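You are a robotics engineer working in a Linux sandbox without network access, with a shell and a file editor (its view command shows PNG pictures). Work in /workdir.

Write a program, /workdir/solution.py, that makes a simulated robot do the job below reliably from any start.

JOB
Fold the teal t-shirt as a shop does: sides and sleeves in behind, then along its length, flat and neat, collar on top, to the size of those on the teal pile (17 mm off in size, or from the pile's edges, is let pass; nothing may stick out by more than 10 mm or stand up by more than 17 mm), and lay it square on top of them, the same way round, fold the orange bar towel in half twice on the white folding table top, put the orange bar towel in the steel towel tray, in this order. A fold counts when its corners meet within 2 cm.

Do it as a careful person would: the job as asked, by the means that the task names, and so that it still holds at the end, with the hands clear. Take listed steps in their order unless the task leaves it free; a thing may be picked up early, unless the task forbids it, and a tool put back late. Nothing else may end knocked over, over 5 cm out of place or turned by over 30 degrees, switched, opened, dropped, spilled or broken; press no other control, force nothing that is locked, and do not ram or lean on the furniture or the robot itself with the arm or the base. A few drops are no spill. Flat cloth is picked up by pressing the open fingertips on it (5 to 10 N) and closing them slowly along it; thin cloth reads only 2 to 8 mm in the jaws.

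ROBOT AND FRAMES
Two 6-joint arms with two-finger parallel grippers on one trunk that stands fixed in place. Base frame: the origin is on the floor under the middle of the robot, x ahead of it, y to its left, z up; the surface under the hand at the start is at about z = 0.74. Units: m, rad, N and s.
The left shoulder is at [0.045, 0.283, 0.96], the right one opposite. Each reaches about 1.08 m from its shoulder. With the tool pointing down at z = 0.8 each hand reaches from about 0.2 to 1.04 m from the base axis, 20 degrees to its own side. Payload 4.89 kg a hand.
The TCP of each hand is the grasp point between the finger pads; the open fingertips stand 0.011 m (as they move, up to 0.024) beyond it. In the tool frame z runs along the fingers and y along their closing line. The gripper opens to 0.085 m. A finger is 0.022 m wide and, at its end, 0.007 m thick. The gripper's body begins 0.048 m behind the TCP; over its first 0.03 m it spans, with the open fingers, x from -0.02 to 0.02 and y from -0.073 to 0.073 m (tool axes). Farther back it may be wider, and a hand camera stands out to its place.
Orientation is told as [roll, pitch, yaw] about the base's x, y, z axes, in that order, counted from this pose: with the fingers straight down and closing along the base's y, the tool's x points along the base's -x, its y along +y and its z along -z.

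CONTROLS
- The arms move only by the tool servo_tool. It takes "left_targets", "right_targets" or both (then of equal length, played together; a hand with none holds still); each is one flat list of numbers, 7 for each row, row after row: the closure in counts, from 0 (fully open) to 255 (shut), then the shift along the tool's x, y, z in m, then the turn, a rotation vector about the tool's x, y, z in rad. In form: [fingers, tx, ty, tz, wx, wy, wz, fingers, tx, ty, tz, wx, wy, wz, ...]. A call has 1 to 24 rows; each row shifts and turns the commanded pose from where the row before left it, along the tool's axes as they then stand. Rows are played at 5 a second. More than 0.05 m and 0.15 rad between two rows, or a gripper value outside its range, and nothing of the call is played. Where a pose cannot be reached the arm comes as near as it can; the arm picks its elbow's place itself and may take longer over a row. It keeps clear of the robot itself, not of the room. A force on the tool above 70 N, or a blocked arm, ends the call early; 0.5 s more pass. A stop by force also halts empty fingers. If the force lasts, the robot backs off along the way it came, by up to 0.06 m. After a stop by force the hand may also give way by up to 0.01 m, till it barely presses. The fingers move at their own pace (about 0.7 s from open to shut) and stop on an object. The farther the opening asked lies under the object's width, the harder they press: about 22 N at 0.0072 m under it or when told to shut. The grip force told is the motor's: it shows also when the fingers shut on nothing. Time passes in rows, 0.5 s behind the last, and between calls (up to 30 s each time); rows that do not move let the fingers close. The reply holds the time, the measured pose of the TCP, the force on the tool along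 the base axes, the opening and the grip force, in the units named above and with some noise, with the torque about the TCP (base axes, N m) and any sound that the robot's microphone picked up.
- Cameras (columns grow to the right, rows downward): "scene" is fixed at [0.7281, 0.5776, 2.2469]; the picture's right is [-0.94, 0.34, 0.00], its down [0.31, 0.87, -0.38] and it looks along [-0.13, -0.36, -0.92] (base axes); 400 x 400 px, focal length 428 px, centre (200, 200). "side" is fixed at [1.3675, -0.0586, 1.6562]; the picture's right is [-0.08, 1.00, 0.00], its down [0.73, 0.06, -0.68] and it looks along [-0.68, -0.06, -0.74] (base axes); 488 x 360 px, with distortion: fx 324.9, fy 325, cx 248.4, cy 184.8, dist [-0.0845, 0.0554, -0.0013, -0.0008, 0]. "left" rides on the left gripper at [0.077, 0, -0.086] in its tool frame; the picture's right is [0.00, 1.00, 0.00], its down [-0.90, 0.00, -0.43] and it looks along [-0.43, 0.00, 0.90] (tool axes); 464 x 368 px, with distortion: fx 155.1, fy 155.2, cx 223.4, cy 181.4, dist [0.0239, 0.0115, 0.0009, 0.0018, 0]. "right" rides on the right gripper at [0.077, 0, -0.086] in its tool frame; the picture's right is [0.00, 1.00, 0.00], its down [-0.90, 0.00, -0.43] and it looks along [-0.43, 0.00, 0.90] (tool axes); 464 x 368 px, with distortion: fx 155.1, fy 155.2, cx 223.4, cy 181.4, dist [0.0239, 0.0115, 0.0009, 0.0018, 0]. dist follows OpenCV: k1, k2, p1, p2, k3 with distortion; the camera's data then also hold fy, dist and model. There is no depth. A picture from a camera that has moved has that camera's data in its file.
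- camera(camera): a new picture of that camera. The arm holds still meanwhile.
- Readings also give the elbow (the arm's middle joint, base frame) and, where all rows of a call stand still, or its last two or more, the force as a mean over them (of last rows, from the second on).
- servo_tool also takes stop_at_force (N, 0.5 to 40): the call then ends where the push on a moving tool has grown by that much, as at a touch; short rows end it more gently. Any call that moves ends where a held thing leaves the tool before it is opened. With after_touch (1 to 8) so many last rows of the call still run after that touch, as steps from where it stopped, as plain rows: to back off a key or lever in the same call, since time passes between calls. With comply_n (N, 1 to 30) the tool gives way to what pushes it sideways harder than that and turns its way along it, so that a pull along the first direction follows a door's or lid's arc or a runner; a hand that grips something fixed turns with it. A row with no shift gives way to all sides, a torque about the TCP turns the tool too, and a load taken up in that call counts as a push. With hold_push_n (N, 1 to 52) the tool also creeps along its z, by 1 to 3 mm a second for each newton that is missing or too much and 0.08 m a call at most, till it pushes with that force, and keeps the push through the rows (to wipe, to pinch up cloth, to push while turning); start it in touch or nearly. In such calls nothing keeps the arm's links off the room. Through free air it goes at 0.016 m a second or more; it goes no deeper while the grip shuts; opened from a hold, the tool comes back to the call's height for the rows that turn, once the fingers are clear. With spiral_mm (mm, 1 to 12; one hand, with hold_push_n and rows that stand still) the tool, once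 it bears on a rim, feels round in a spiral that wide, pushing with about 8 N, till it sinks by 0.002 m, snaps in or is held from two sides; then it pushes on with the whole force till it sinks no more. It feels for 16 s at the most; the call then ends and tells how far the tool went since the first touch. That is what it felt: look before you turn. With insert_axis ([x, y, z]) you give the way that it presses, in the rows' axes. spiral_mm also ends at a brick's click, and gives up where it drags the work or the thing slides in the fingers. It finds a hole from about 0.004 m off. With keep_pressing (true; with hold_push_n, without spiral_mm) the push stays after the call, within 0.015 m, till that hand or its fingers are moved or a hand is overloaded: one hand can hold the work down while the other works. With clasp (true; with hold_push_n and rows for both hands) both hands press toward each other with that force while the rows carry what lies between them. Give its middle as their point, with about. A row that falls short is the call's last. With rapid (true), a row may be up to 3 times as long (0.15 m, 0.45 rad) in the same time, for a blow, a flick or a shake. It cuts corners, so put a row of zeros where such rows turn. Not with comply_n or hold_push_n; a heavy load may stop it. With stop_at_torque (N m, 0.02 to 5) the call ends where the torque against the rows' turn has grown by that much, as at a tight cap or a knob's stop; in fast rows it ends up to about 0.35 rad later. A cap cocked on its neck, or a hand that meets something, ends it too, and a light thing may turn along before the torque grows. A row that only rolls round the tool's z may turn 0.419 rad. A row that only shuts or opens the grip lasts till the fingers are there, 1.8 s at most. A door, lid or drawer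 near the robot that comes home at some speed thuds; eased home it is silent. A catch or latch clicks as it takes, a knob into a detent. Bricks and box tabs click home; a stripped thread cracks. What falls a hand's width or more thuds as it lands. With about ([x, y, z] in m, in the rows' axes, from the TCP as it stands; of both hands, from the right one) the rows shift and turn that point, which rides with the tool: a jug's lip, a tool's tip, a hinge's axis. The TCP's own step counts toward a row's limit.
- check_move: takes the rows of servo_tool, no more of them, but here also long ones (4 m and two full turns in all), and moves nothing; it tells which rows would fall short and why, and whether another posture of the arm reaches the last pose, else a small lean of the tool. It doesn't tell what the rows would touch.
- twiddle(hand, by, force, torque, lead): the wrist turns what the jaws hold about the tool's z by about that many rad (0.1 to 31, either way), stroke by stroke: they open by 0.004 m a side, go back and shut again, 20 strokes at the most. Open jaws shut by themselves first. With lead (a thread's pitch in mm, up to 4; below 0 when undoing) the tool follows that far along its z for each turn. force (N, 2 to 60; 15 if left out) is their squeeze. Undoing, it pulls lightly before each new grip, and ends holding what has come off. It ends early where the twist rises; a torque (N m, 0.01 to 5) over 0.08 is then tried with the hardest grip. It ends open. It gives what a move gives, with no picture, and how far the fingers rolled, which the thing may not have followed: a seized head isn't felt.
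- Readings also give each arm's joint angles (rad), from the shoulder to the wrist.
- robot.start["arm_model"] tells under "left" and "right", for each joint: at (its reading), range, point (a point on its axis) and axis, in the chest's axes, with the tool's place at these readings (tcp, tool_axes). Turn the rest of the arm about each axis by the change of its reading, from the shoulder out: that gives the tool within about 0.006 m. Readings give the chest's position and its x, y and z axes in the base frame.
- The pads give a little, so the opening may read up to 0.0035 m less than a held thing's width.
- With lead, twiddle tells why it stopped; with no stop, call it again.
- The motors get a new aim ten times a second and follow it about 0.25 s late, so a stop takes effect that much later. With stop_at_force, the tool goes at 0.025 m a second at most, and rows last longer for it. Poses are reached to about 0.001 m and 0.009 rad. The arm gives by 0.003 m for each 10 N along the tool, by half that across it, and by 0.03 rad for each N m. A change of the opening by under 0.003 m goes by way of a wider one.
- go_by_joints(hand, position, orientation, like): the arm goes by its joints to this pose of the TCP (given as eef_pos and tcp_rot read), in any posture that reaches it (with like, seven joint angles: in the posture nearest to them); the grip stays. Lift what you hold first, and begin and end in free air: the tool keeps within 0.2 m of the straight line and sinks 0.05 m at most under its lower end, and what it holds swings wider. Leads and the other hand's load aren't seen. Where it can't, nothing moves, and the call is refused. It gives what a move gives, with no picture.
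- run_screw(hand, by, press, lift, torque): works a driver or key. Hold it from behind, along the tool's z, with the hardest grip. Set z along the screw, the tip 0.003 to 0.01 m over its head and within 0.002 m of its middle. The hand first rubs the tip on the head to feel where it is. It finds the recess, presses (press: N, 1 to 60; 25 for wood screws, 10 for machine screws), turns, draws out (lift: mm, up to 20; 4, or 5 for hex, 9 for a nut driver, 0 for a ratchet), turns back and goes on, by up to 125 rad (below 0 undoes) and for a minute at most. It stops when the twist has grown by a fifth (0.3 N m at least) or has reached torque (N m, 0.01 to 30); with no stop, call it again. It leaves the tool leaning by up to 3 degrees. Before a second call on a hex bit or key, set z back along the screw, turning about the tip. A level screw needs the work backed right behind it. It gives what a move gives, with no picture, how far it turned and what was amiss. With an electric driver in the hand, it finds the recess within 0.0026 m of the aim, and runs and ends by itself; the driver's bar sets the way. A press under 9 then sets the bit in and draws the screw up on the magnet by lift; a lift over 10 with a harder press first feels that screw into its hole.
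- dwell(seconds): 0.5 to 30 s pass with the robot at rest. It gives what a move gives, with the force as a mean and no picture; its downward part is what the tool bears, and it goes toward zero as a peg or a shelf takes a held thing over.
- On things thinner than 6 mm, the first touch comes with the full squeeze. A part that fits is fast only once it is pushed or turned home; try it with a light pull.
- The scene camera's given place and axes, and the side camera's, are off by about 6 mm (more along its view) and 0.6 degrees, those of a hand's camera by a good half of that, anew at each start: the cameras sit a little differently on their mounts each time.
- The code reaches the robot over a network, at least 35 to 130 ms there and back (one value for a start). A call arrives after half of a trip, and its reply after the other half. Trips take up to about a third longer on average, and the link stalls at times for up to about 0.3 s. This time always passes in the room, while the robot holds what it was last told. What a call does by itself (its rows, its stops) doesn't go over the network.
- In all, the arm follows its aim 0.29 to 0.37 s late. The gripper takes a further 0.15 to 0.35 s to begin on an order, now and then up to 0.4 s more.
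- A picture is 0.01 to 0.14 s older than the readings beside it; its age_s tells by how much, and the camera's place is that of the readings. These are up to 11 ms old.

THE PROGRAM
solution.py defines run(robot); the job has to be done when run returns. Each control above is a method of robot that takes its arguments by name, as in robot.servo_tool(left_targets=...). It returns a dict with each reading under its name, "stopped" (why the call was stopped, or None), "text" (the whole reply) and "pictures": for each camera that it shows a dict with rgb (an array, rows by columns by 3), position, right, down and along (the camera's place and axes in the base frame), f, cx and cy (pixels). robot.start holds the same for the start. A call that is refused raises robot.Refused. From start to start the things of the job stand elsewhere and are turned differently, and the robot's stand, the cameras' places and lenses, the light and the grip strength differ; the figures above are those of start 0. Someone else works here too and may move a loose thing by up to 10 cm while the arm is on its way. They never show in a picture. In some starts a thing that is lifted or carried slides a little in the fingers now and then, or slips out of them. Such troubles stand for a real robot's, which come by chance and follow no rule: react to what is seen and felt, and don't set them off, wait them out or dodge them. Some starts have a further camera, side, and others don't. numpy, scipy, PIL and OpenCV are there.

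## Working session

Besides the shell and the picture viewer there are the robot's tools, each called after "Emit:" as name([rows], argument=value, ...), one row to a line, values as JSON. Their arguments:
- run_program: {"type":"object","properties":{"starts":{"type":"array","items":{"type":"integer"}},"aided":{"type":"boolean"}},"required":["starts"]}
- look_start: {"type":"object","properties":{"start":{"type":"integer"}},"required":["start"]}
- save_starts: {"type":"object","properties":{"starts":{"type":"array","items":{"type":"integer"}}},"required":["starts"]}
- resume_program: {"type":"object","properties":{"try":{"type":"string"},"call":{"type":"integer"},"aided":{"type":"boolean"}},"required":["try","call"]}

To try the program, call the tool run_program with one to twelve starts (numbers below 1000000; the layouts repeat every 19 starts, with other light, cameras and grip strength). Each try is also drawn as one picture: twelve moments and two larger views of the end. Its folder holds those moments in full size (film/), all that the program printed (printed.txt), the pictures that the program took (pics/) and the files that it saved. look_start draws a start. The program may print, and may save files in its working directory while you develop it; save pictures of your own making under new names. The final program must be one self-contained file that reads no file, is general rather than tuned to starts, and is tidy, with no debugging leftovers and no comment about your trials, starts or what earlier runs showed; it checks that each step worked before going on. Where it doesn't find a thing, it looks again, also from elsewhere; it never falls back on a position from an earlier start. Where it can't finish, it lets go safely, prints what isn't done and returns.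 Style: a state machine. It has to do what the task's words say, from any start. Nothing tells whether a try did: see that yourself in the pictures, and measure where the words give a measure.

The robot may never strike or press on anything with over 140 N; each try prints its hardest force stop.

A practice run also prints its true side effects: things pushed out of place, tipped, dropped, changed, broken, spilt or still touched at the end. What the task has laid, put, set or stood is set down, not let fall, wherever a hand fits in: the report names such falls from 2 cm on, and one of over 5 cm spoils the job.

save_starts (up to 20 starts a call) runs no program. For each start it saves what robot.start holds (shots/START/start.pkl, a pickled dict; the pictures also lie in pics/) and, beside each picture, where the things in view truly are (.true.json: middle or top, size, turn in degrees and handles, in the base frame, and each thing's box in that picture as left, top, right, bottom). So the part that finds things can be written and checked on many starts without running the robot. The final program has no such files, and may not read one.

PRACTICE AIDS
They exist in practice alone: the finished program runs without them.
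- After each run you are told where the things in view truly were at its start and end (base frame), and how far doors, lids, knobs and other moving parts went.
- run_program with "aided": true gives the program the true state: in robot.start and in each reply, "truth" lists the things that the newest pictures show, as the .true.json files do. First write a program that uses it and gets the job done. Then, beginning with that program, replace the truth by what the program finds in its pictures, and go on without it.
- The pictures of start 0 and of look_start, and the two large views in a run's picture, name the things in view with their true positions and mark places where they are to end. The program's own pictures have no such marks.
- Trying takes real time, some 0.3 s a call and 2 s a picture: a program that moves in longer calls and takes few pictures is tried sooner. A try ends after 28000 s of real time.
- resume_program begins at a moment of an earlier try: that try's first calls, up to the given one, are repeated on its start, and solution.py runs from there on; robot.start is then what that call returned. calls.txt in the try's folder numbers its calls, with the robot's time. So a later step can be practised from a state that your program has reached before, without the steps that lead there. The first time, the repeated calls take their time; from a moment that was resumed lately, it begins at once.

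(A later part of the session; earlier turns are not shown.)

View /workdir/dev/o0.png

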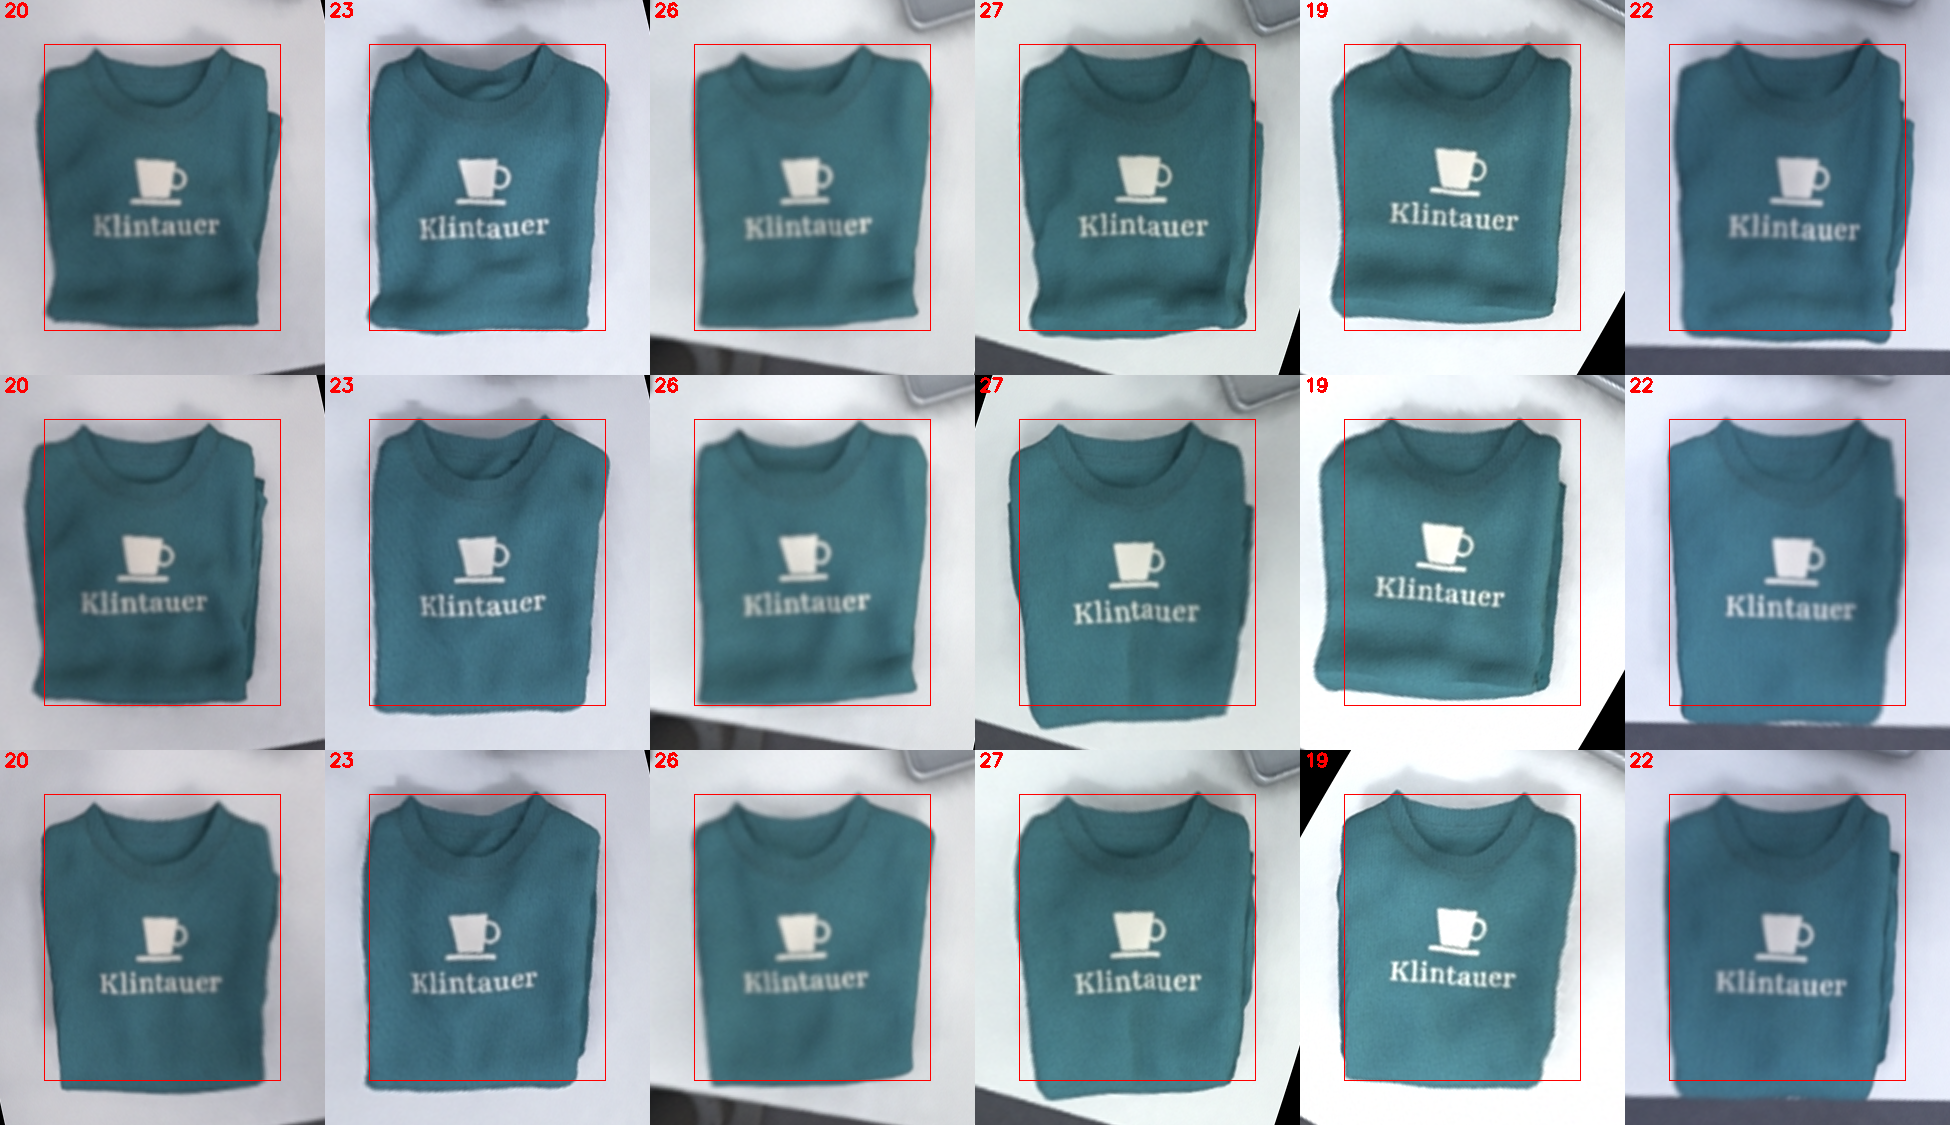

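View /workdir/dev/o1.png

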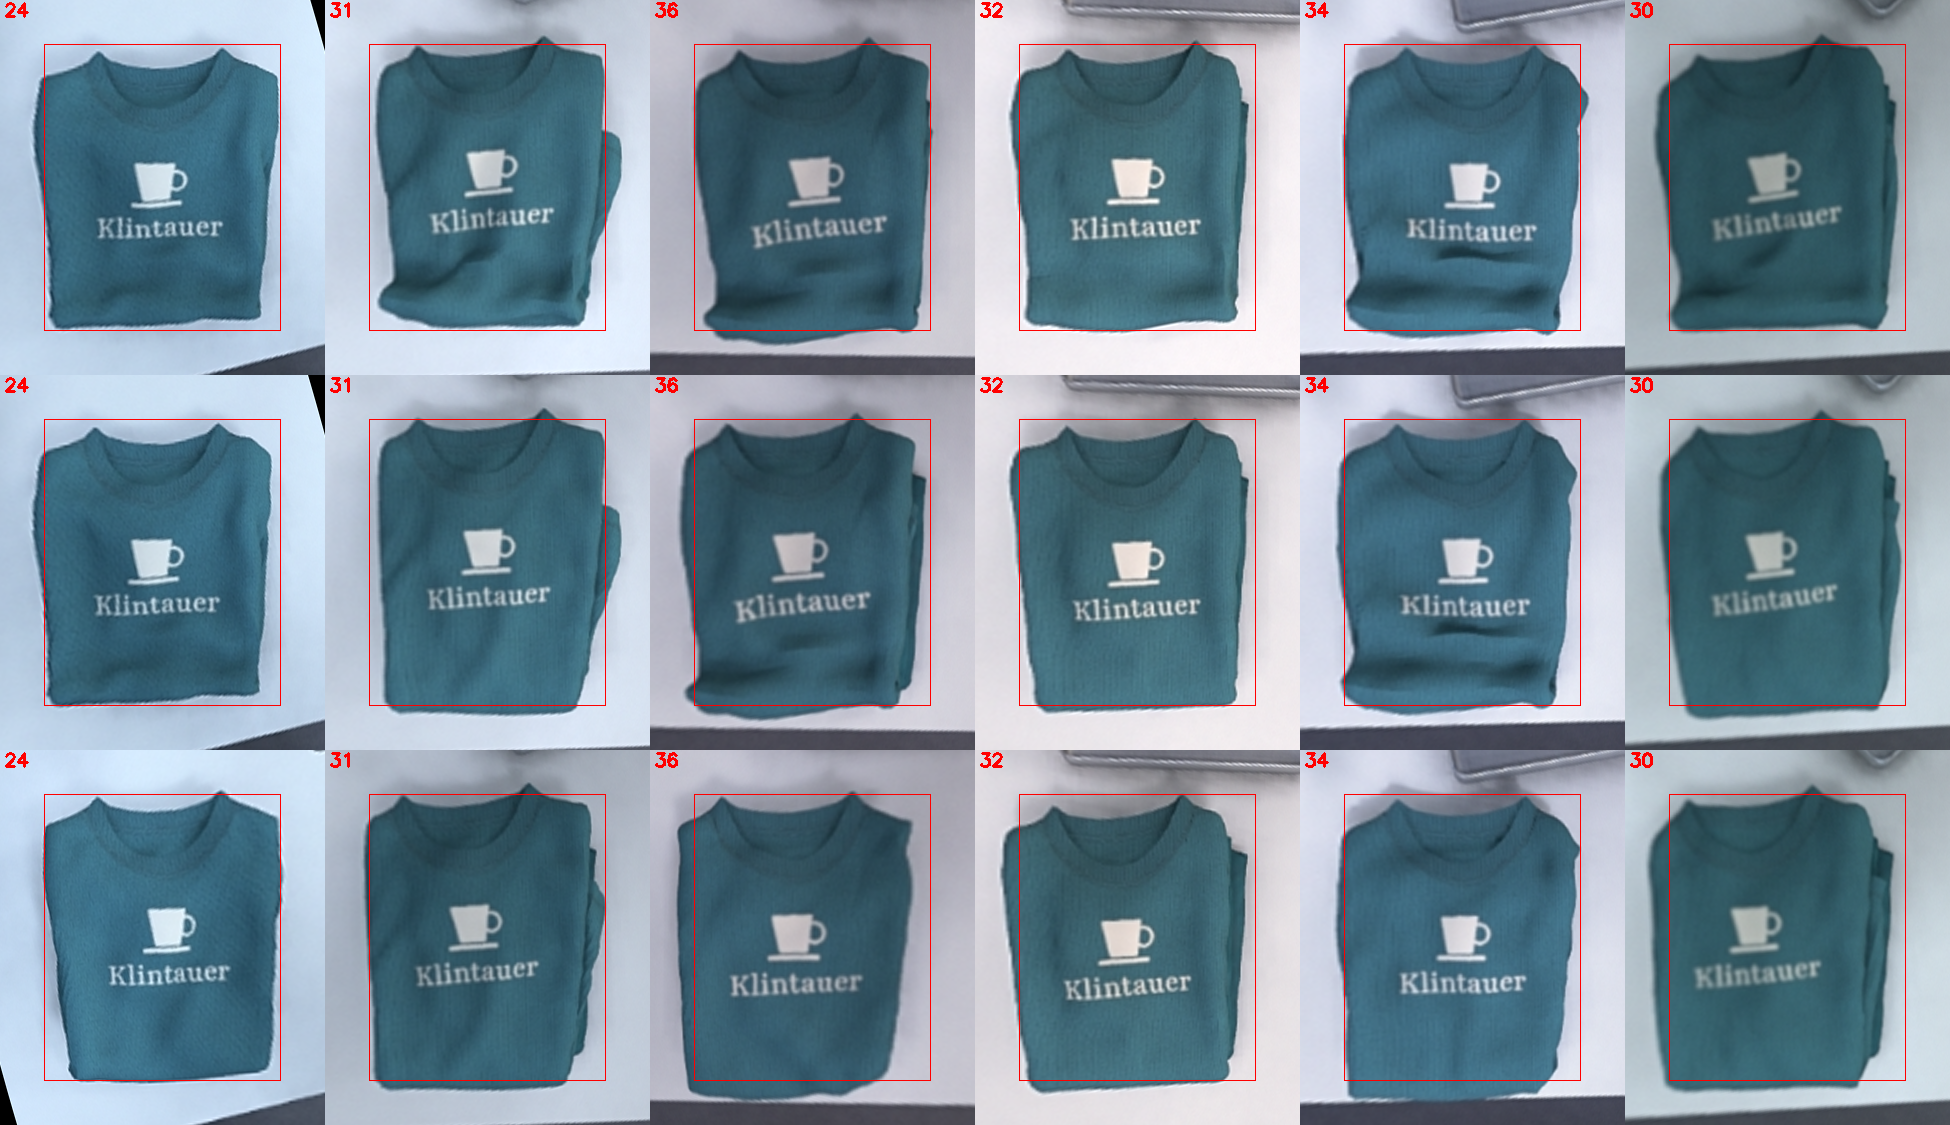

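```bash
cd /workdir; for r in 013 014 015 016 017 018 019 020 021 022 023 024; do echo "-- $r: $(ls -d runs/${r}_start* | wc -l)"; for d in runs/${r}_start*; do [ -f $d/log.txt ] && echo "$(basename $d) $(head -1 $d/log.txt | cut -c1-150)"; done | awk '{s=$1; $1=""; a[$0]=a[$0]" "substr(s,10)} END{for(k in a) print k, "::", a[k]}'; done; cat dev/sw.py; sed -n 295,360p dev/job.py
```

```text
-- 013: 0
-- 014: 12
 {'PEEL': 0.15} ::  22 24 30 34 35 36
 {'PEEL': 0.0} ::  19 20 23 25 27 32
-- 015: 12
 {'m': [('under', 0.03, 0.7), ('under', 0.035, 0.7), ('under', 0.03, 0.7)]} ::  16 22 34
 {'m': [('narrow', 0.04, 0.029), ('narrow', 0.036, 0.025), ('narrow', 0.044, 0.033)]} ::  13 19 25
 {'m': [('deepen', 0.04, 0.029, 0.012, 0.7), ('deepen', 0.036, 0.025, 0.014, 0.8), ('deepen', 0.04, 0.029, 0.012, 0.7)]} ::  35 36 7
 {'m': [('pleat', 0.04, 0.012, 0.6), ('pleat', 0.05, 0.012, 0.6), ('pleat', 0.04, 0.012, 0.3)]} ::  14 24 32
-- 016: 12
 {'SECOND_GRIPS': (0.04, 0.403)} ::  15 29 31 38
 {} ::  21 26 28 51
 {'SECOND_END': 0.009} ::  11 33 37 41
-- 017: 12
 {'extra': 0.028, 'MOST_LEAN': 0.95} ::  13 16 17
 {} ::  0 15 18
 {'extra': 0.028} ::  14 3 8
 {'extra': 0.042} ::  2 6 9
-- 018: 12
 {'f1': {'tip': 1, 'mid': 1, 'low': 1}, 'f2': {'tip': 1, 'mid': 1, 'low': 1}} ::  10
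 {'f1': {'mid': 1}, 'f2': {'mid': 1}} ::  8
 {'f1': {}, 'f2': {}} ::  0
 {'f1': {'low': 1}, 'f2': {'low': 1}} ::  2
 {'f1': {'tip': 1, 'low': 1, 'lean': 0.8}, 'f2': {'tip': 1, 'low': 1, 'lean': 0.8}} ::  7
 {'f1': {'tip': 1, 'low': 1}, 'f2': {'tip': 1, 'low': 1}} ::  3
 {'f1': {'mid': 1, 'lean': 0.8}, 'f2': {'mid': 1, 'lean': 0.8}} ::  9
 {'f1': {'low': 1, 'lean': 0.8}, 'f2': {'low': 1, 'lean': 0.8}} ::  6
 {'f1': {'tip': 1, 'lean': 0.8}, 'f2': {'tip': 1, 'lean': 0.8}} ::  5
 {'f1': {'tip': 1}, 'f2': {'tip': 1}} ::  1
 {'f1': {'lean': 0.8}, 'f2': {'lean': 0.8}} ::  4
 {'f1': {'tip': 1, 'mid': 1, 'low': 1, 'lean': 0.8}, 'f2': {'tip': 1, 'mid': 1, 'low': 1, 'lean': 0.8}} ::  11
-- 019: 12
 {'f1': {'mid': 1}, 'f2': {'lean': 0.5}, 'lift': (0.042, 0.033)} ::  13 3 5
 {'f1': {'mid': 1}, 'f2': {'mid': 1, 'lean': 0.8}, 'lift': (0.046, 0.037)} ::  10 11 9
 {'f1': {'mid': 1}, 'f2': {'mid': 1}, 'lift': (0.042, 0.033)} ::  14 6 7
 {'f1': {'mid': 1}, 'f2': {'lean': 0.8}, 'lift': (0.046, 0.037)} ::  0 1 2
-- 020: 12
 {} ::  228 229 231 232 234 235 236 237 241 242 244 246
-- 021: 1
 INSPECT_STACK t=142.2 ::  235
-- 022: 1
 INSPECT_STACK t=142.2 ::  235
-- 023: 12
-- 024: 1
 {'name': 'folded teal t-shirt', 'centre': [0.549, -0.399, 0.771], 'size': [0.189, 0.229, 0.021], 'yaw': -81.0, 'tilt': 0, 'foot_top_z': [0.761, 0.782] ::  7
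"""sw.py RUN starts: edges of the strip (mm, about the print's middle; + = near-hand side) and of the stack, side by side"""
import sys; sys.path.insert(0,'dev')
from vw import *
def outline(f,c,u,z,half,res=0.0005):
    im,ok=warp(load(f),c,u,-half,half,0.14,z,res); im=im.clip(0,255)
    w=np.median(im.reshape(-1,3)[im.reshape(-1,3).min(1)>=np.percentile(im.min(2),85)],axis=0); n=im/w
    t=cv2.GaussianBlur((n[...,1]-n[...,0])/(n[...,1]+n[...,0]+0.08),(0,0),1.5); m=(t>0.4*np.median(t[t>0.17])).astype(np.uint8)
    C=max(cv2.findContours(m,cv2.RETR_EXTERNAL,cv2.CHAIN_APPROX_NONE)[0],key=cv2.contourArea); full=cv2.drawContours(m*0,[C],-1,1,-1)
    g=n[...,0]*cv2.erode(full,np.ones((41,41),np.uint8)); hi=np.percentile(g[g>0],99.7); lo=np.median(g[g>0]); L=g>(0.45*hi+0.55*lo)
    ys,xs=np.nonzero(L); P=C[:,0]
    return P[:,0]*res-0.14,half-P[:,1]*res,(xs*res-0.14).mean(),(half-ys*res).mean()
def edges(files,c,u,z,half,stations):
    R=[]
    for f in files:
        X,Y,cx,cy=outline(f,c,u,z,half); r=[]
        for y in stations:
            q=X[np.abs(Y-y)<0.006]-cx; r.append((q.min(),q.max()) if len(q) else (np.nan,np.nan))
        R.append(r)
    return 1000*np.mean(R,0)
A=[];B=[]
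for run,S in zip(sys.argv[1::2],sys.argv[2::2]):
  for s in eval(S):
    LL=looks(run,s); l=[l for l in LL if l['prev']=='FOLD_SECOND_SIDE'][-1]; c,a=l['fit']; u=np.array([np.cos(a),np.sin(a)])
    e=edges(l['files'],c+0.22*u,u,0.747,0.26,np.array([0.015,0.08,0.22,0.3,0.36,0.4])-0.22)
    p=truth(s%19)['folded teal t-shirt']; a=np.radians(p['yaw']+90); u=np.array([np.cos(a),np.sin(a)])
    k=edges([l for l in LL if l['state']=='INSPECT_STACK'][-1]['files'],np.array(p['centre'][:2]),u,0.797,0.16,[-0.09,-0.04,0,0.03,0.055,0.08])
    A.append(e);B.append(k)
    print(run,'%4d'%s,'strip',*['%4.0f/%3.0f'%tuple(x) for x in e],'| stack',*['%4.0f/%3.0f'%tuple(x) for x in k])
for n,f in (('mean',np.nanmean),('sd  ',np.nanstd)): print(n,'    strip',*['%4.0f/%3.0f'%tuple(x) for x in f(A,0)],'| stack',*['%4.0f/%3.0f'%tuple(x) for x in f(B,0)])
        """The goals of both hands; near their end they draw the shirt taut together, which keeps it square."""
        last = max(self.early, 0.02)
        stops = [self.poses(back, self.short, above) for back, above in ((last + 0.055, 0), (last, TAUT), (last, 0), (self.early, 0))]
        return {hand: [stop[hand] for stop in stops] for hand in HANDS}


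class State(Enum):
    FIND_THINGS = auto()
    INSPECT_SHIRT = auto()
    FOLD_FIRST_SIDE = auto()
    FOLD_SECOND_SIDE = auto()
    LIFT_STRIP = auto()
    LIFT_PACKET = auto()
    LAY_SHIRT = auto()
    INSPECT_STACK = auto()
    SQUARE_STACK = auto()
    PAT_STACK = auto()
    INSPECT_TOWEL = auto()
    SLIDE_TOWEL = auto()
    FOLD_TOWEL_ONCE = auto()
    FOLD_TOWEL_TWICE = auto()
    LIFT_TOWEL = auto()
    LAY_TOWEL = auto()
    INSPECT_TRAY = auto()
    RECOVER = auto()
    DONE = auto()


class Job:
    """The state machine: each state is the method of its name, and returns the next state."""

    def __init__(self, robot):
        self.arms, self.refused = Arms(robot), robot.Refused
        self.eyes, self.fingers = Eyes(self.arms), Fingers(self.arms)
        self.pile = self.tray = self.shirt = self.stack = self.towel = self.near = self.far = None
        self.look_at = self.look_height = self.towel_at = None
        self.folded_side, self.crease = 0, np.array([-1.0, 0.0])
        self.shirt_laid = self.patted = self.towel_begun = self.towel_laid = False
        self.undone = {"shirt": "the shirt is not folded and on the pile", "folds": "the towel is not folded twice",
                       "tray": "the towel is not in the tray"}

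    def work(self):
        state, visits = State.FIND_THINGS, Counter()
        while state is not State.DONE and visits[state] < (MOST_RECOVERIES if state is State.RECOVER else MOST_VISITS):
            visits[state] += 1
            try:
                state = getattr(self, state.name.lower())()
            except (Trouble, self.refused) as trouble:
                print(f"{state.name}: {trouble}")
                state = State.RECOVER
        for step in (self.fingers.put_back, self.arms.park):
            with suppress(Trouble, self.refused):
                step()
        print("Not done: " + "; ".join(self.undone.values()) if self.undone else "Done.")

    def recover(self):
        self.fingers.put_back()
        self.arms.park()
        return State.FIND_THINGS

    def find_things(self):
        """Finds on the whole table what is still needed, and tells where to go on."""
        view = self.eyes.overview()
        self.tray = view.find_tray(np.radians(np.arange(-90, 90, 4)))
        towels = view.blobs("orange")
        if not self.shirt_laid:ls: cannot access 'runs/013_start*': No such file or directory
```

```bash
cd /workdir; cp dev/final_a.py /tmp/cur.py; python dev/vw.py 023 "[1007,1008,1010,1011,1012,1014,1015,1017,1018,1019,1020,1023]" INSPECT_STACK:-1:0:0.0008 6
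```

```text
(no output)
```

View /workdir/dev/o.png

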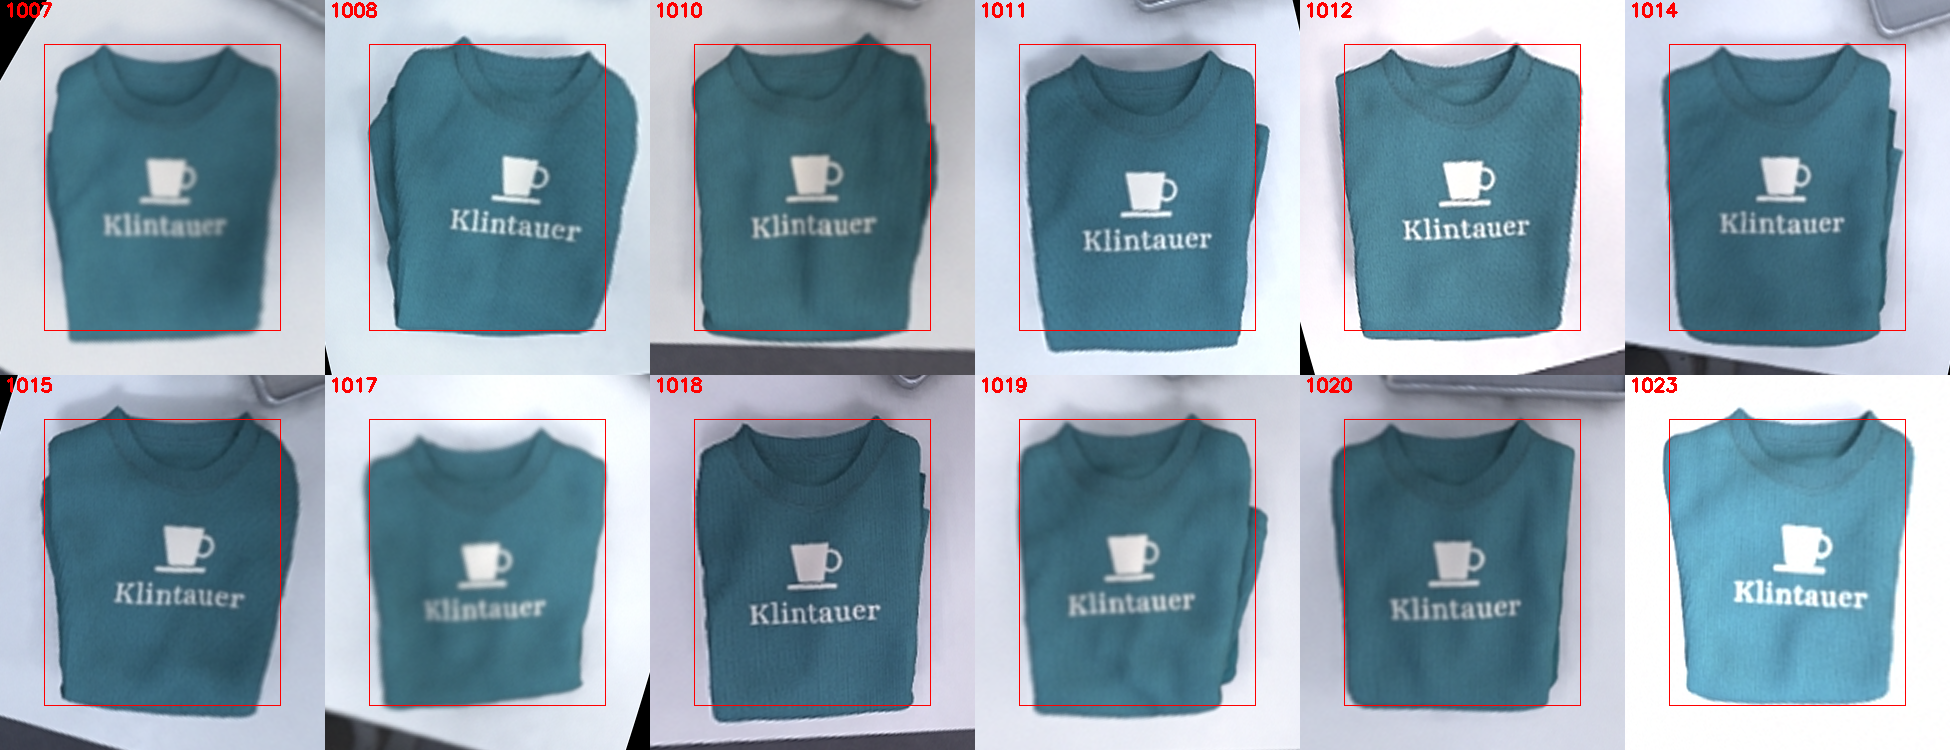

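```bash
cd /workdir; python dev/sk.py 025 "[20,23,26,27,19,22,24,31,36,32,34,30]" | cut -c1-140; python dev/sk.py 023 "[1007,1008,1010,1011,1012,1014,1015,1017,1018,1019,1020,1023]" | cut -c1-140; grep -n "WAIST_GRIPS *=\|WAIST *=" dev/*.py | head -20; for s in 31 30 36 20 22 24 19 34; do grep -h "overpics\|slope" runs/025_start$s/log.txt | tr '\n' ' '; sed -n '/LIFT_STRIP/,/LAY_SHIRT/p' runs/025_start$s/log.txt | grep "shut\|rebite" | sed -e 's/\[[^]]*\] w/w/g'; done
```

```text
025   20 L 1 print x-10.9 y-17.9 cw -4.0 | collar -106   83 w 190 c -12| fold  -89   76 w 165 c  -7| len -130  103  232 0.00 0.00 0.812 {'or
025   23 L 4 print x-10.4 y-18.0 cw -2.4 | collar -100   90 w 190 c  -4| fold  -96   76 w 172 c -10| len -126  110  237 0.00 0.00 0.81 {'ord
025   26 L 7 print x -7.9 y-14.2 cw -4.5 | collar  -95   91 w 186 c  -2| fold  -83   81 w 163 c  -1| len -125  110  235 0.00 0.00 0.811 {'or
025   27 L 8 print x -3.9 y-16.1 cw -2.0 | collar -103   90 w 193 c  -6| fold  -88   76 w 164 c  -6| len -131  112  243 0.01 0.00 0.81 {'ord
025   19 L 0 print x -9.4 y-10.1 cw  0.1 | collar -103   86 w 189 c  -9| fold  -93   77 w 170 c  -8| len -124  114  238 0.06 0.00 0.814 {'or
025   22 L 3 print x -6.9 y-16.7 cw  2.0 | collar -102   85 w 187 c  -8| fold  -95   72 w 166 c -12| len -131  112  243 0.06 0.00 0.811 {'or
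025   24 L 5 print x -0.2 y -9.4 cw -3.9 | collar  -98   89 w 187 c  -5| fold  -82   83 w 164 c   1| len -120  113  233 0.00 0.00 0.813 {'or
025   31 L12 print x-12.9 y -9.9 cw -4.0 | collar -101   90 w 190 c  -6| fold  -93   71 w 164 c -11| len -125  117  242 0.00 0.00 0.809 {'or
025   36 L17 print x -8.9 y-21.0 cw -6.1 | collar -104   86 w 190 c  -9| fold  -90   75 w 165 c  -8| len -140  111  251 0.00 0.00 0.813 {'or
025   32 L13 print x -6.9 y-17.8 cw -5.6 | collar -109   83 w 192 c -13| fold  -90   77 w 167 c  -7| len -124  111  235 0.08 0.03 0.812 {'or
025   34 L15 print x  2.6 y-12.8 cw -0.9 | collar  -98   92 w 190 c  -3| fold  -88   79 w 167 c  -4| len -130  114  244 0.02 0.00 0.814 {'or
025   30 L11 print x-25.4 y-11.3 cw -6.5 | collar -111   82 w 193 c -14| fold -100   71 w 170 c -14| len -123  116  239 0.00 0.00 0.807 {'or
023 1007 L 0 print x -2.3 y -3.3 cw  1.2 | collar  -92   91 w 183 c  -1| fold  -81   76 w 157 c  -2| len -120  114  233 
023 1008 L 1 print x 13.5 y -5.0 cw  5.4 | collar -101  113 w 214 c   6| fold  -82   88 w 170 c   3| len -117  121  238 
023 1010 L 3 print x  0.4 y -7.3 cw -1.9 | collar  -93  101 w 194 c   4| fold  -87   80 w 167 c  -4| len -124  121  245 
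023 1011 L 4 print x  3.5 y-10.3 cw -1.2 | collar  -94   99 w 193 c   2| fold  -82   80 w 162 c  -1| len -123  115  238 
023 1012 L 5 print x  3.7 y -9.3 cw -2.4 | collar  -98   98 w 196 c   0| fold  -82   83 w 165 c   1| len -121  114  236 
023 1014 L 7 print x -1.2 y  0.6 cw -0.4 | collar  -97   92 w 188 c  -3| fold  -85   78 w 163 c  -3| len -122  119  241 
023 1015 L 8 print x 13.1 y -0.8 cw  2.4 | collar  -96  108 w 204 c   6| fold  -82   82 w 164 c  -0| len -122  123  246 
023 1017 L10 print x  2.1 y-14.8 cw -2.5 | collar  -94   96 w 190 c   1| fold  -82   77 w 159 c  -2| len -120  102  222 
023 1018 L11 print x  2.3 y-18.5 cw -2.4 | collar  -92   93 w 184 c   0| fold  -80   83 w 162 c   1| len -128  115  243 
023 1019 L12 print x -3.7 y -9.9 cw -3.5 | collar  -94  102 w 196 c   4| fold  -83   76 w 159 c  -3| len -124  115  240 
023 1020 L13 print x  0.4 y-12.9 cw -1.8 | collar  -98   94 w 192 c  -2| fold  -86   80 w 166 c  -3| len -116  116  232 
023 1023 L16 print x  9.1 y -7.0 cw  2.9 | collar  -98  102 w 200 c   2| fold  -81   84 w 165 c   1| len -115  121  235 
dev/final_a.py:707:WAIST = 0.22
dev/final_a.py:708:WAIST_GRIPS = (0.045, -0.055)
dev/job.py:230:WAIST = 0.22
dev/job.py:231:WAIST_GRIPS = (0.045, -0.055)
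dev/job_v1.py:174:WAIST = 0.216
dev/job_v1.py:175:WAIST_GRIPS = (0.05, 0.05)
dev/job_v2.py:204:WAIST = 0.216
dev/job_v2.py:205:WAIST_GRIPS = (0.045, -0.055)
dev/job_v3.py:207:WAIST = 0.22
dev/job_v3.py:208:WAIST_GRIPS = (0.045, -0.055)
dev/job_v4.py:220:WAIST = 0.22
dev/job_v4.py:221:WAIST_GRIPS = (0.045, -0.055)
   shift 0.0049 hoverpics 6    shift 0.0056 hoverpics 10    shift 0.0027 hoverpics 16    slope early 0.00 short 0.00    overpics [0.7205 0.4006] 178.6 18    shut t=137.5 real=2381  | l w6.7 f15 Fz6.3 | r w7.3 f10 Fz7.5
   rebite t=140.5 real=2473  | r w6.8 f16 Fz1.2
   shift 0.0020 hoverpics 6    shift 0.0039 hoverpics 12    shift 0.0044 hoverpics 18    slope early 0.00 short 0.00    overpics [0.791 0.272] 177.6 20    shut t=145.7 real=2068  | l w8.1 f14 Fz7.1 | r w6.1 f24 Fz5.5
   shift 0.0035 hoverpics 6    shift 0.0037 hoverpics 12    shift 0.0063 hoverpics 18    slope early 0.00 short 0.00    overpics [0.8161 0.3257] -179.3 20    shut t=143.3 real=1733  | l w8.7 f13 Fz7.0 | r w8.2 f8 Fz6.2
   rebite t=150.6 real=2004  | l w7.2 f16 Fz1.2 | r w7.0 f20 Fz1.5
   shift 0.0035 hoverpics 6    shift 0.0036 hoverpics 10    shift 0.0080 hoverpics 16    slope early 0.00 short 0.00    overpics [ 0.5924 -0.3707] -9.5 18    shut t=139.0 real=2472  | l w7.3 f20 Fz5.7 | r w7.3 f19 Fz8.6
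   shift 0.0034 hoverpics 6    shift 0.0017 hoverpics 12    shift 0.0044 hoverpics 18    slope early 0.06 short 0.00    overpics [0.8155 0.3844] -178.9 20    shut t=137.1 real=1698  | l w7.9 f11 Fz7.3 | r w7.5 f8 Fz6.4
   rebite t=140.6 real=1845  | l w7.1 f17 Fz3.0 | r w6.4 f15 Fz1.0
   shift 0.0020 hoverpics 6    shift 0.0037 hoverpics 10    shift 0.0041 hoverpics 16    slope early 0.00 short 0.00    overpics [ 0.5781 -0.419 ] -13.2 18    shut t=133.2 real=1929  | l w7.3 f16 Fz6.2 | r w6.8 f18 Fz7.5
   shift 0.0021 hoverpics 6    shift 0.0044 hoverpics 12    shift 0.0066 hoverpics 18    slope early 0.06 short 0.00    overpics [0.7408 0.4079] -151.6 20    shut t=130.2 real=1694  | l w7.0 f24 Fz6.6 | r w6.1 f33 Fz7.3
   shift 0.0014 hoverpics 6    shift 0.0031 hoverpics 10    shift 0.0044 hoverpics 16    slope early 0.02 short 0.00    overpics [0.8176 0.3397] 179.1 18    shut t=137.1 real=2062  | l w6.3 f23 Fz8.1 | r w6.3 f22 Fz5.3
```

```bash
cd /workdir; cat dev/motion.py; cat dev/tmpl.py
```

```text
"""Folds the t-shirt onto its pile, then folds the towel twice and lays it in the tray.

All cloth is folded the same way: it is pinched on the crease, lifted till the flap hangs, and laid down over the flap.
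"""
from collections import Counter
from contextlib import suppress
from enum import Enum, auto
from typing import NamedTuple

import cv2
import numpy as np
from scipy.optimize import least_squares
from scipy.spatial import cKDTree
from scipy.spatial.transform import Rotation

HANDS = ("left", "right")
SIDE = {"left": 1.0, "right": -1.0}
UP = np.array([0.0, 0.0, 1.0])
TOOL_DOWN = np.diag([-1.0, 1.0, -1.0])
TABLE = 0.74
HOVER = 0.87
TIP = 0.024
OPEN_TIP_RISE = 0.013
OPEN = 0.085
RADII = np.array([0.055, 0.06, 0.04, 0.042, 0.042, 0.042, 0.03, 0.028, 0.012])
CLEARANCE = np.where(np.minimum.outer(np.arange(9), np.arange(9)) >= 4, 0.036, 0.05)
YAW, LEAN, WIDTH, FIRM = 3, slice(4, 6), 6, 7


def unit(v):
    return v / np.maximum(np.linalg.norm(v, axis=-1, keepdims=True), 1e-9)


def heading(v):
    return float(np.arctan2(v[1], v[0]))


def direction(angle):
    return np.array([np.cos(angle), np.sin(angle)])


def leftward(v):
    return np.array([-v[1], v[0]])


def wrap(angle, period=2 * np.pi):
    return (angle + period / 2) % period - period / 2


def other(hand):
    return HANDS[hand == "left"]


def hand_for(xy):
    return HANDS[int(xy[1] < 0)]


def closing_yaw(line, near=0.0):
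    """The yaw nearest to near at which the fingers close along line."""
    return near + wrap(heading(line) - np.pi / 2 - near, np.pi)


def pose(xy, z, yaw, width, lean=(0.0, 0.0), firm=0.0):
    """Fingertips, yaw, the wrist's lean (rad, toward x and y), opening, and how firmly to keep that lean."""
    return np.array([xy[0], xy[1], z, yaw, lean[0], lean[1], width, firm], float)


def tilting(lean):
    return Rotation.from_rotvec(np.cross(UP, np.insert(lean, 2, 0.0, axis=-1)))


def tool_axes(poses):
    return (tilting(poses[..., LEAN]) * Rotation.from_rotvec(poses[..., YAW, None] * UP)).as_matrix() @ TOOL_DOWN


def posture(hand, tip, axes):
    """Capsules round an arm's links, its spare reach, and how near its wrist is to locking."""
    base = np.array([0.06, 0.42 * SIDE[hand], 0.96])
    upper, fore = 0.425, 0.392
    tx, ty, tz = axes[..., 0], axes[..., 1], axes[..., 2]
    wrist = tip - 0.266 * tz
    d = wrist - base
    swing = np.arctan2(d[:, 1], d[:, 0]) + SIDE[hand] * np.arcsin(np.minimum(0.134 / np.hypot(d[:, 0], d[:, 1]), 1))
    ahead = np.stack([np.cos(swing), np.sin(swing), 0 * swing], -1)
    inward = SIDE[hand] * np.cross(ahead, UP)
    link = unit(SIDE[hand] * np.cross(inward, tz))
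    end = wrist - 0.1 * link
    out, high = ((end - base) * ahead).sum(-1), end[:, 2] - base[2]
    span = np.hypot(out, high)
    rise = np.arctan2(high, out) + np.arccos(np.clip((span ** 2 + upper ** 2 - fore ** 2) / (2 * span * upper), -1, 1))
    elbow = base + upper * (np.cos(rise)[:, None] * ahead + np.sin(rise)[:, None] * UP)
    knuckle = tip - 0.1 * tz
    links = [(base + 0.138 * inward, elbow + 0.138 * inward), (elbow + 0.02 * inward, elbow + 0.15 * inward),
             (elbow + 0.007 * inward, end - 0.127 * inward), (end - 0.147 * inward, end), (end - 0.02 * link, wrist),
             (wrist - 0.025 * tz, tip - 0.11 * tz), (knuckle - 0.04 * ty, knuckle + 0.04 * ty),
             (tip - 0.12 * tz, tip - 0.115 * tz + 0.077 * tx), (knuckle, tip - 0.012 * tz)]
    spare = np.minimum(upper + fore - span, span - 0.22)
    return np.stack([np.stack(ends, 1) for ends in links], 1), spare, np.abs((inward * tz).sum(-1))


def gaps(one, two):
    """Distances between all capsules of two arms, row by row."""
    p, u = one[:, :, None, 0], one[:, :, None, 1] - one[:, :, None, 0]
    q, v = two[:, None, :, 0], two[:, None, :, 1] - two[:, None, :, 0]
    w = p - q
    a, b, c, d, e = (u * u).sum(-1), (u * v).sum(-1), (v * v).sum(-1), (u * w).sum(-1), (v * w).sum(-1)
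    s = np.clip((b * e - c * d) / np.maximum(a * c - b * b, 1e-12), 0, 1)
    t = np.clip((b * s + e) / c, 0, 1)
    s = np.clip((b * t - d) / a, 0, 1)
    return np.linalg.norm(w + s[..., None] * u - t[..., None] * v, axis=-1) - RADII[:, None] - RADII


def shortfalls(paths, most_lean):
    """Row by row, by how many metres the arms miss their reach, their clearances and the allowed lean."""
    misses, capsules = [], []
    for hand in HANDS:
        path = paths[hand]
        arm, spare, locking = posture(hand, path[:, :3], tool_axes(path))
        lowest = (arm[:, 5:8, :, 2].min(-1) - RADII[5:8]).min(-1)
        misses += [0.014 - spare, 0.1 * (locking - 0.92), path[:, 2] + 0.005 - lowest,
                   0.2 * (np.linalg.norm(path[:, LEAN], axis=1) - most_lean)]
        capsules.append(arm)
    misses.append(np.linalg.norm(np.maximum(CLEARANCE - gaps(*capsules), 0), axis=(1, 2)))
    return np.maximum(np.stack(misses, 1), 0)


def most_turn(a, b):
    """An upper bound on the angle through which the tool turns between two poses."""
    return np.linalg.norm(b[3:6] - a[3:6]) * np.sqrt(1 + max(np.linalg.norm(a[LEAN]), np.linalg.norm(b[LEAN])) / 2)


def interpolate(start, goals, step):
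    """Both hands' poses row by row through their goals; a hand with fewer goals waits."""
    paths = {hand: [start[hand]] for hand in HANDS}
    for k in range(max(map(len, goals.values()))):
        legs = {}
        for hand in HANDS:
            here = paths[hand][-1]
            legs[hand] = (here, goals[hand][k] if k < len(goals.get(hand, ())) else here)
        rows = max(max(np.linalg.norm(b[:3] - a[:3]) / step, most_turn(a, b) / 0.145, 1) for a, b in legs.values())
        for hand, (a, b) in legs.items():
            paths[hand] += list(np.linspace(a, b, int(np.ceil(rows - 1e-6)) + 1)[1:])
    return {hand: np.array(path) for hand, path in paths.items()}


class Plan:
    """A move through goals in which the wrists lean just enough to reach and to keep clear of each other."""

    def __init__(self, start, goals, step=0.045, most_lean=0.9):
        self.hands, self.most_lean = list(goals), most_lean
        self.paths = self.wished = interpolate(start, goals, step)
        self.cost = 0.0
        if self.shortfall() > 0:
            rows = len(self.wished["left"]) - 1
            self.shape = (rows, len(self.hands), 2)
            fit = least_squares(self.strain, np.zeros(np.prod(self.shape)), self.slopes, max_nfev=40, ftol=1e-3)
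            self.paths, self.cost = self.leaned(fit.x), fit.cost
        self.feasible = self.shortfall() < 0.004

    def shortfall(self):
        return shortfalls(self.paths, self.most_lean)[1:].max()

    def leaned(self, x):
        paths = {hand: path.copy() for hand, path in self.wished.items()}
        for i, hand in enumerate(self.hands):
            paths[hand][1:, LEAN] += x.reshape(self.shape)[:, i]
        return paths

    def row_strain(self, x):
        parts = [400 * shortfalls(self.leaned(x), self.most_lean)[1:]]
        for i, hand in enumerate(self.hands):
            extra, wished = x.reshape(self.shape)[:, i], self.wished[hand][1:]
            along_jaws = (extra * direction(wished[:, YAW] + np.pi / 2).T).sum(1)
            parts += [extra * (1 + 7 * wished[:, FIRM, None] ** 3), (60 * wished[:, FIRM] ** 3 * along_jaws)[:, None]]
        return np.hstack(parts)

    def strain(self, x):
        return np.concatenate([self.row_strain(x).ravel(), 4 * np.diff(x.reshape(self.shape), axis=0, prepend=0).ravel()])

    def slopes(self, x):
        rows, width = self.shape[0], 2 * self.shape[1]
        here = self.row_strain(x)
        slopes = np.zeros((rows, here.shape[1], rows, width))
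        for k in range(width):
            nudged = x.copy()
            nudged[k::width] += 1e-5
            slopes[np.arange(rows), :, np.arange(rows), k] = (self.row_strain(nudged) - here) / 1e-5
        return np.vstack([slopes.reshape(here.size, x.size), 4 * (np.eye(x.size) - np.eye(x.size, k=-width))])

    def end(self):
        return {hand: path[-1] for hand, path in self.paths.items()}


class Trouble(Exception):
    """A step did not go as planned."""


class Arms:
    """Keeps the commanded pose of both hands and turns paths into servo rows."""

    def __init__(self, robot):
        self.robot, self.reply, self.at = robot, robot.start, {}
        for hand in HANDS:
            self.at[hand] = pose((0, 0), 0, 0, 0 if self.reply[hand + "_grip_force"] > 5 else self.width(hand))
            self.at[hand] = self.measured(hand)

    def width(self, hand):
        return self.reply[hand + "_grip_width"]

    def squeeze(self, hand):
        return self.reply[hand + "_grip_force"]

    def push(self, hand):
        return self.reply[hand + "_wrist_force"][2]

    def measured(self, hand):
        axes = Rotation.from_euler("xyz", self.reply[hand + "_tcp_rot"]).as_matrix() @ TOOL_DOWN
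        tip = np.array(self.reply[hand + "_eef_pos"]) + TIP * axes[:, 2]
        lean = -unit(axes[:2, 2]) * np.arccos(np.clip(-axes[2, 2], -1, 1))
        yaw = heading(-(tilting(lean).inv().as_matrix() @ axes)[:, 0])
        return pose(tip, tip[2], yaw, self.at[hand][WIDTH], lean)

    def play(self, paths, **options):
        """Plays paths that begin at the commanded pose; returns whether they were played to the end."""
        fine = interpolate(self.at, {hand: list(path[1:]) for hand, path in paths.items()}, 0.046)
        rows = {}
        for hand in paths:
            axes = tool_axes(fine[hand])
            back = axes[:-1].transpose(0, 2, 1)
            shifts = (back @ np.diff(fine[hand][:, :3] - TIP * axes[..., 2], axis=0)[..., None])[..., 0]
            closure = np.clip(255 * (1 - fine[hand][1:, WIDTH] / OPEN), 0, 255)
            rows[hand] = np.column_stack([closure, shifts, Rotation.from_matrix(back @ axes[1:]).as_rotvec()]).round(6)
        count = len(fine["left"]) - 1
        for first in range(0, count, 24):
            targets = {hand + "_targets": rows[hand][first:first + 24].ravel().tolist() for hand in paths}
            self.reply = self.robot.servo_tool(**targets, **options)
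            cut_short = bool(self.reply["stopped"]) or "out of reach" in self.reply["text"]
            for hand in paths:
                self.at[hand] = fine[hand][min(first + 24, count)].copy()
                if cut_short:
                    self.at[hand] = self.measured(hand)
                elif "hold_push_n" in options:
                    self.at[hand][2] = self.measured(hand)[2] - 0.0003 * max(self.push(hand), 0)
            if cut_short:
                return False
        return True

    def go(self, goals, step=0.045, most_lean=0.9, **options):
        """Moves through the goals; open hands go on when cloth that they merely brushed is told to have left them."""
        for _ in range(3):
            plan = Plan(self.at, goals, step, most_lean)
            if not plan.feasible:
                raise Trouble("a move is out of reach")
            if self.play({hand: plan.paths[hand] for hand in goals}, **options):
                return
            if "left the tool" not in (self.reply["stopped"] or "") or any(self.at[hand][WIDTH] == 0 for hand in goals):
                break
        raise Trouble(self.reply["stopped"] or "a move fell short")

    def changed(self, hand, by=(0, 0, 0), width=None):
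        """The hand's commanded pose, shifted or with another opening."""
        new = self.at[hand].copy()
        new[:3] += by
        new[WIDTH] = new[WIDTH] if width is None else width
        return new

    def raised(self, hand):
        """The hand's commanded pose, lifted clear of all that lies on the table."""
        return self.changed(hand, UP * max(0, HOVER - self.at[hand][2]))

    def picture(self, camera):
        self.reply = {**self.reply, **self.robot.camera(camera=camera)}
        return self.reply["pictures"][camera]

    def park(self, hands=HANDS):
        goals = {hand: [self.raised(hand), pose((0.45, 0.5 * SIDE[hand]), 1.02, 0, OPEN)] for hand in hands}
        if any(np.abs(goals[hand][1] - self.at[hand]).max() > 0.01 for hand in hands):
            self.go(goals)
import sys; sys.path.insert(0,'dev')
from util import *
def truth(s):
    T={}
    for c in ('side','scene','left','right'):
        for o in json.load(open(f'shots/{s}/pics/000_{c}.true.json'))['things']:
            k=o['name']
            if k=='folded teal t-shirt' and o['centre'][2]<0.76: k='low'
            T[k]=o
    import os
    if os.path.exists(f'/workdir/runs/009_start{190+s%19}/truth.json'): T={**json.load(open(f'/workdir/runs/009_start{190+s%19}/truth.json')),**T}
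    return T
def warp(p,org,u,s0,s1,w,z,res):
    v=np.array([u[1],-u[0]])
    S,Tt=np.meshgrid(np.arange(s1,s0,-res),np.arange(-w,w,res),indexing='ij')
    P=np.concatenate([org+S[...,None]*u+Tt[...,None]*v,np.full(S.shape+(1,),z)],-1)
    a,b=project(p,P); a=np.nan_to_num(a,nan=-10).astype(np.float32); b=np.nan_to_num(b,nan=-10).astype(np.float32)
    im=cv2.remap(p['rgb'],a-0.5,b-0.5,cv2.INTER_CUBIC).astype(float)
    ok=(a>2)&(a<462)&(b>2)&(b<208)
    return im,ok
if __name__=='__main__':
    acc=0;n=0;acc2=0;n2=0
    for s in range(19):
        T=truth(s); d=pickle.load(open(f'shots/{s}/start.pkl','rb'))
        C=np.array(T['teal t-shirt']['corners'])[:,:2]; hem=C[2:].mean(0); u=C[:2].mean(0)-hem; u/=np.linalg.norm(u)
        for h in('left','right'):
            im,ok=warp(d['pictures'][h],hem,u,-0.03,0.48,0.29,0.742,0.0006)
            acc=acc+im*ok[...,None]; n=n+ok[...,None]
        if 'folded teal t-shirt' in T:
            p=T['folded teal t-shirt']; a=np.radians(p['yaw']-90); pu=-np.array([np.cos(a),np.sin(a)])
            for h in('left','right'):
                if abs(d[h+'_eef_pos'][1]-p['centre'][1])>0.3: continue
                im,ok=warp(d['pictures'][h],np.array(p['centre'][:2]),pu,-0.255,0.255,0.16,0.776,0.0006)
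                acc2=acc2+im*ok[...,None]; n2=n2+ok[...,None]
    A=(acc/np.maximum(n,1)).astype(np.uint8); B=(acc2/np.maximum(n2,1)).astype(np.uint8)
    f=A.astype(float); m=((f[...,1]-f[...,0])/(f[...,1]+f[...,0]+1)>0.13).astype(np.uint8)
    m=cv2.morphologyEx(m,cv2.MORPH_OPEN,np.ones((3,3)))
    c=max(cv2.findContours(m,cv2.RETR_EXTERNAL,cv2.CHAIN_APPROX_NONE)[0],key=cv2.contourArea)
    ap=cv2.approxPolyDP(c,2.5,True)[:,0]
    print(np.round(np.c_[0.48-ap[:,1]*0.0006,-0.29+ap[:,0]*0.0006],4))
    H=min(A.shape[0],B.shape[0])
    save('dev/o.png',np.hstack([grid(A,-0.48,-0.29,0.0006)[:H],grid(B,-0.255,-0.16,0.0006)[:H]]))
```

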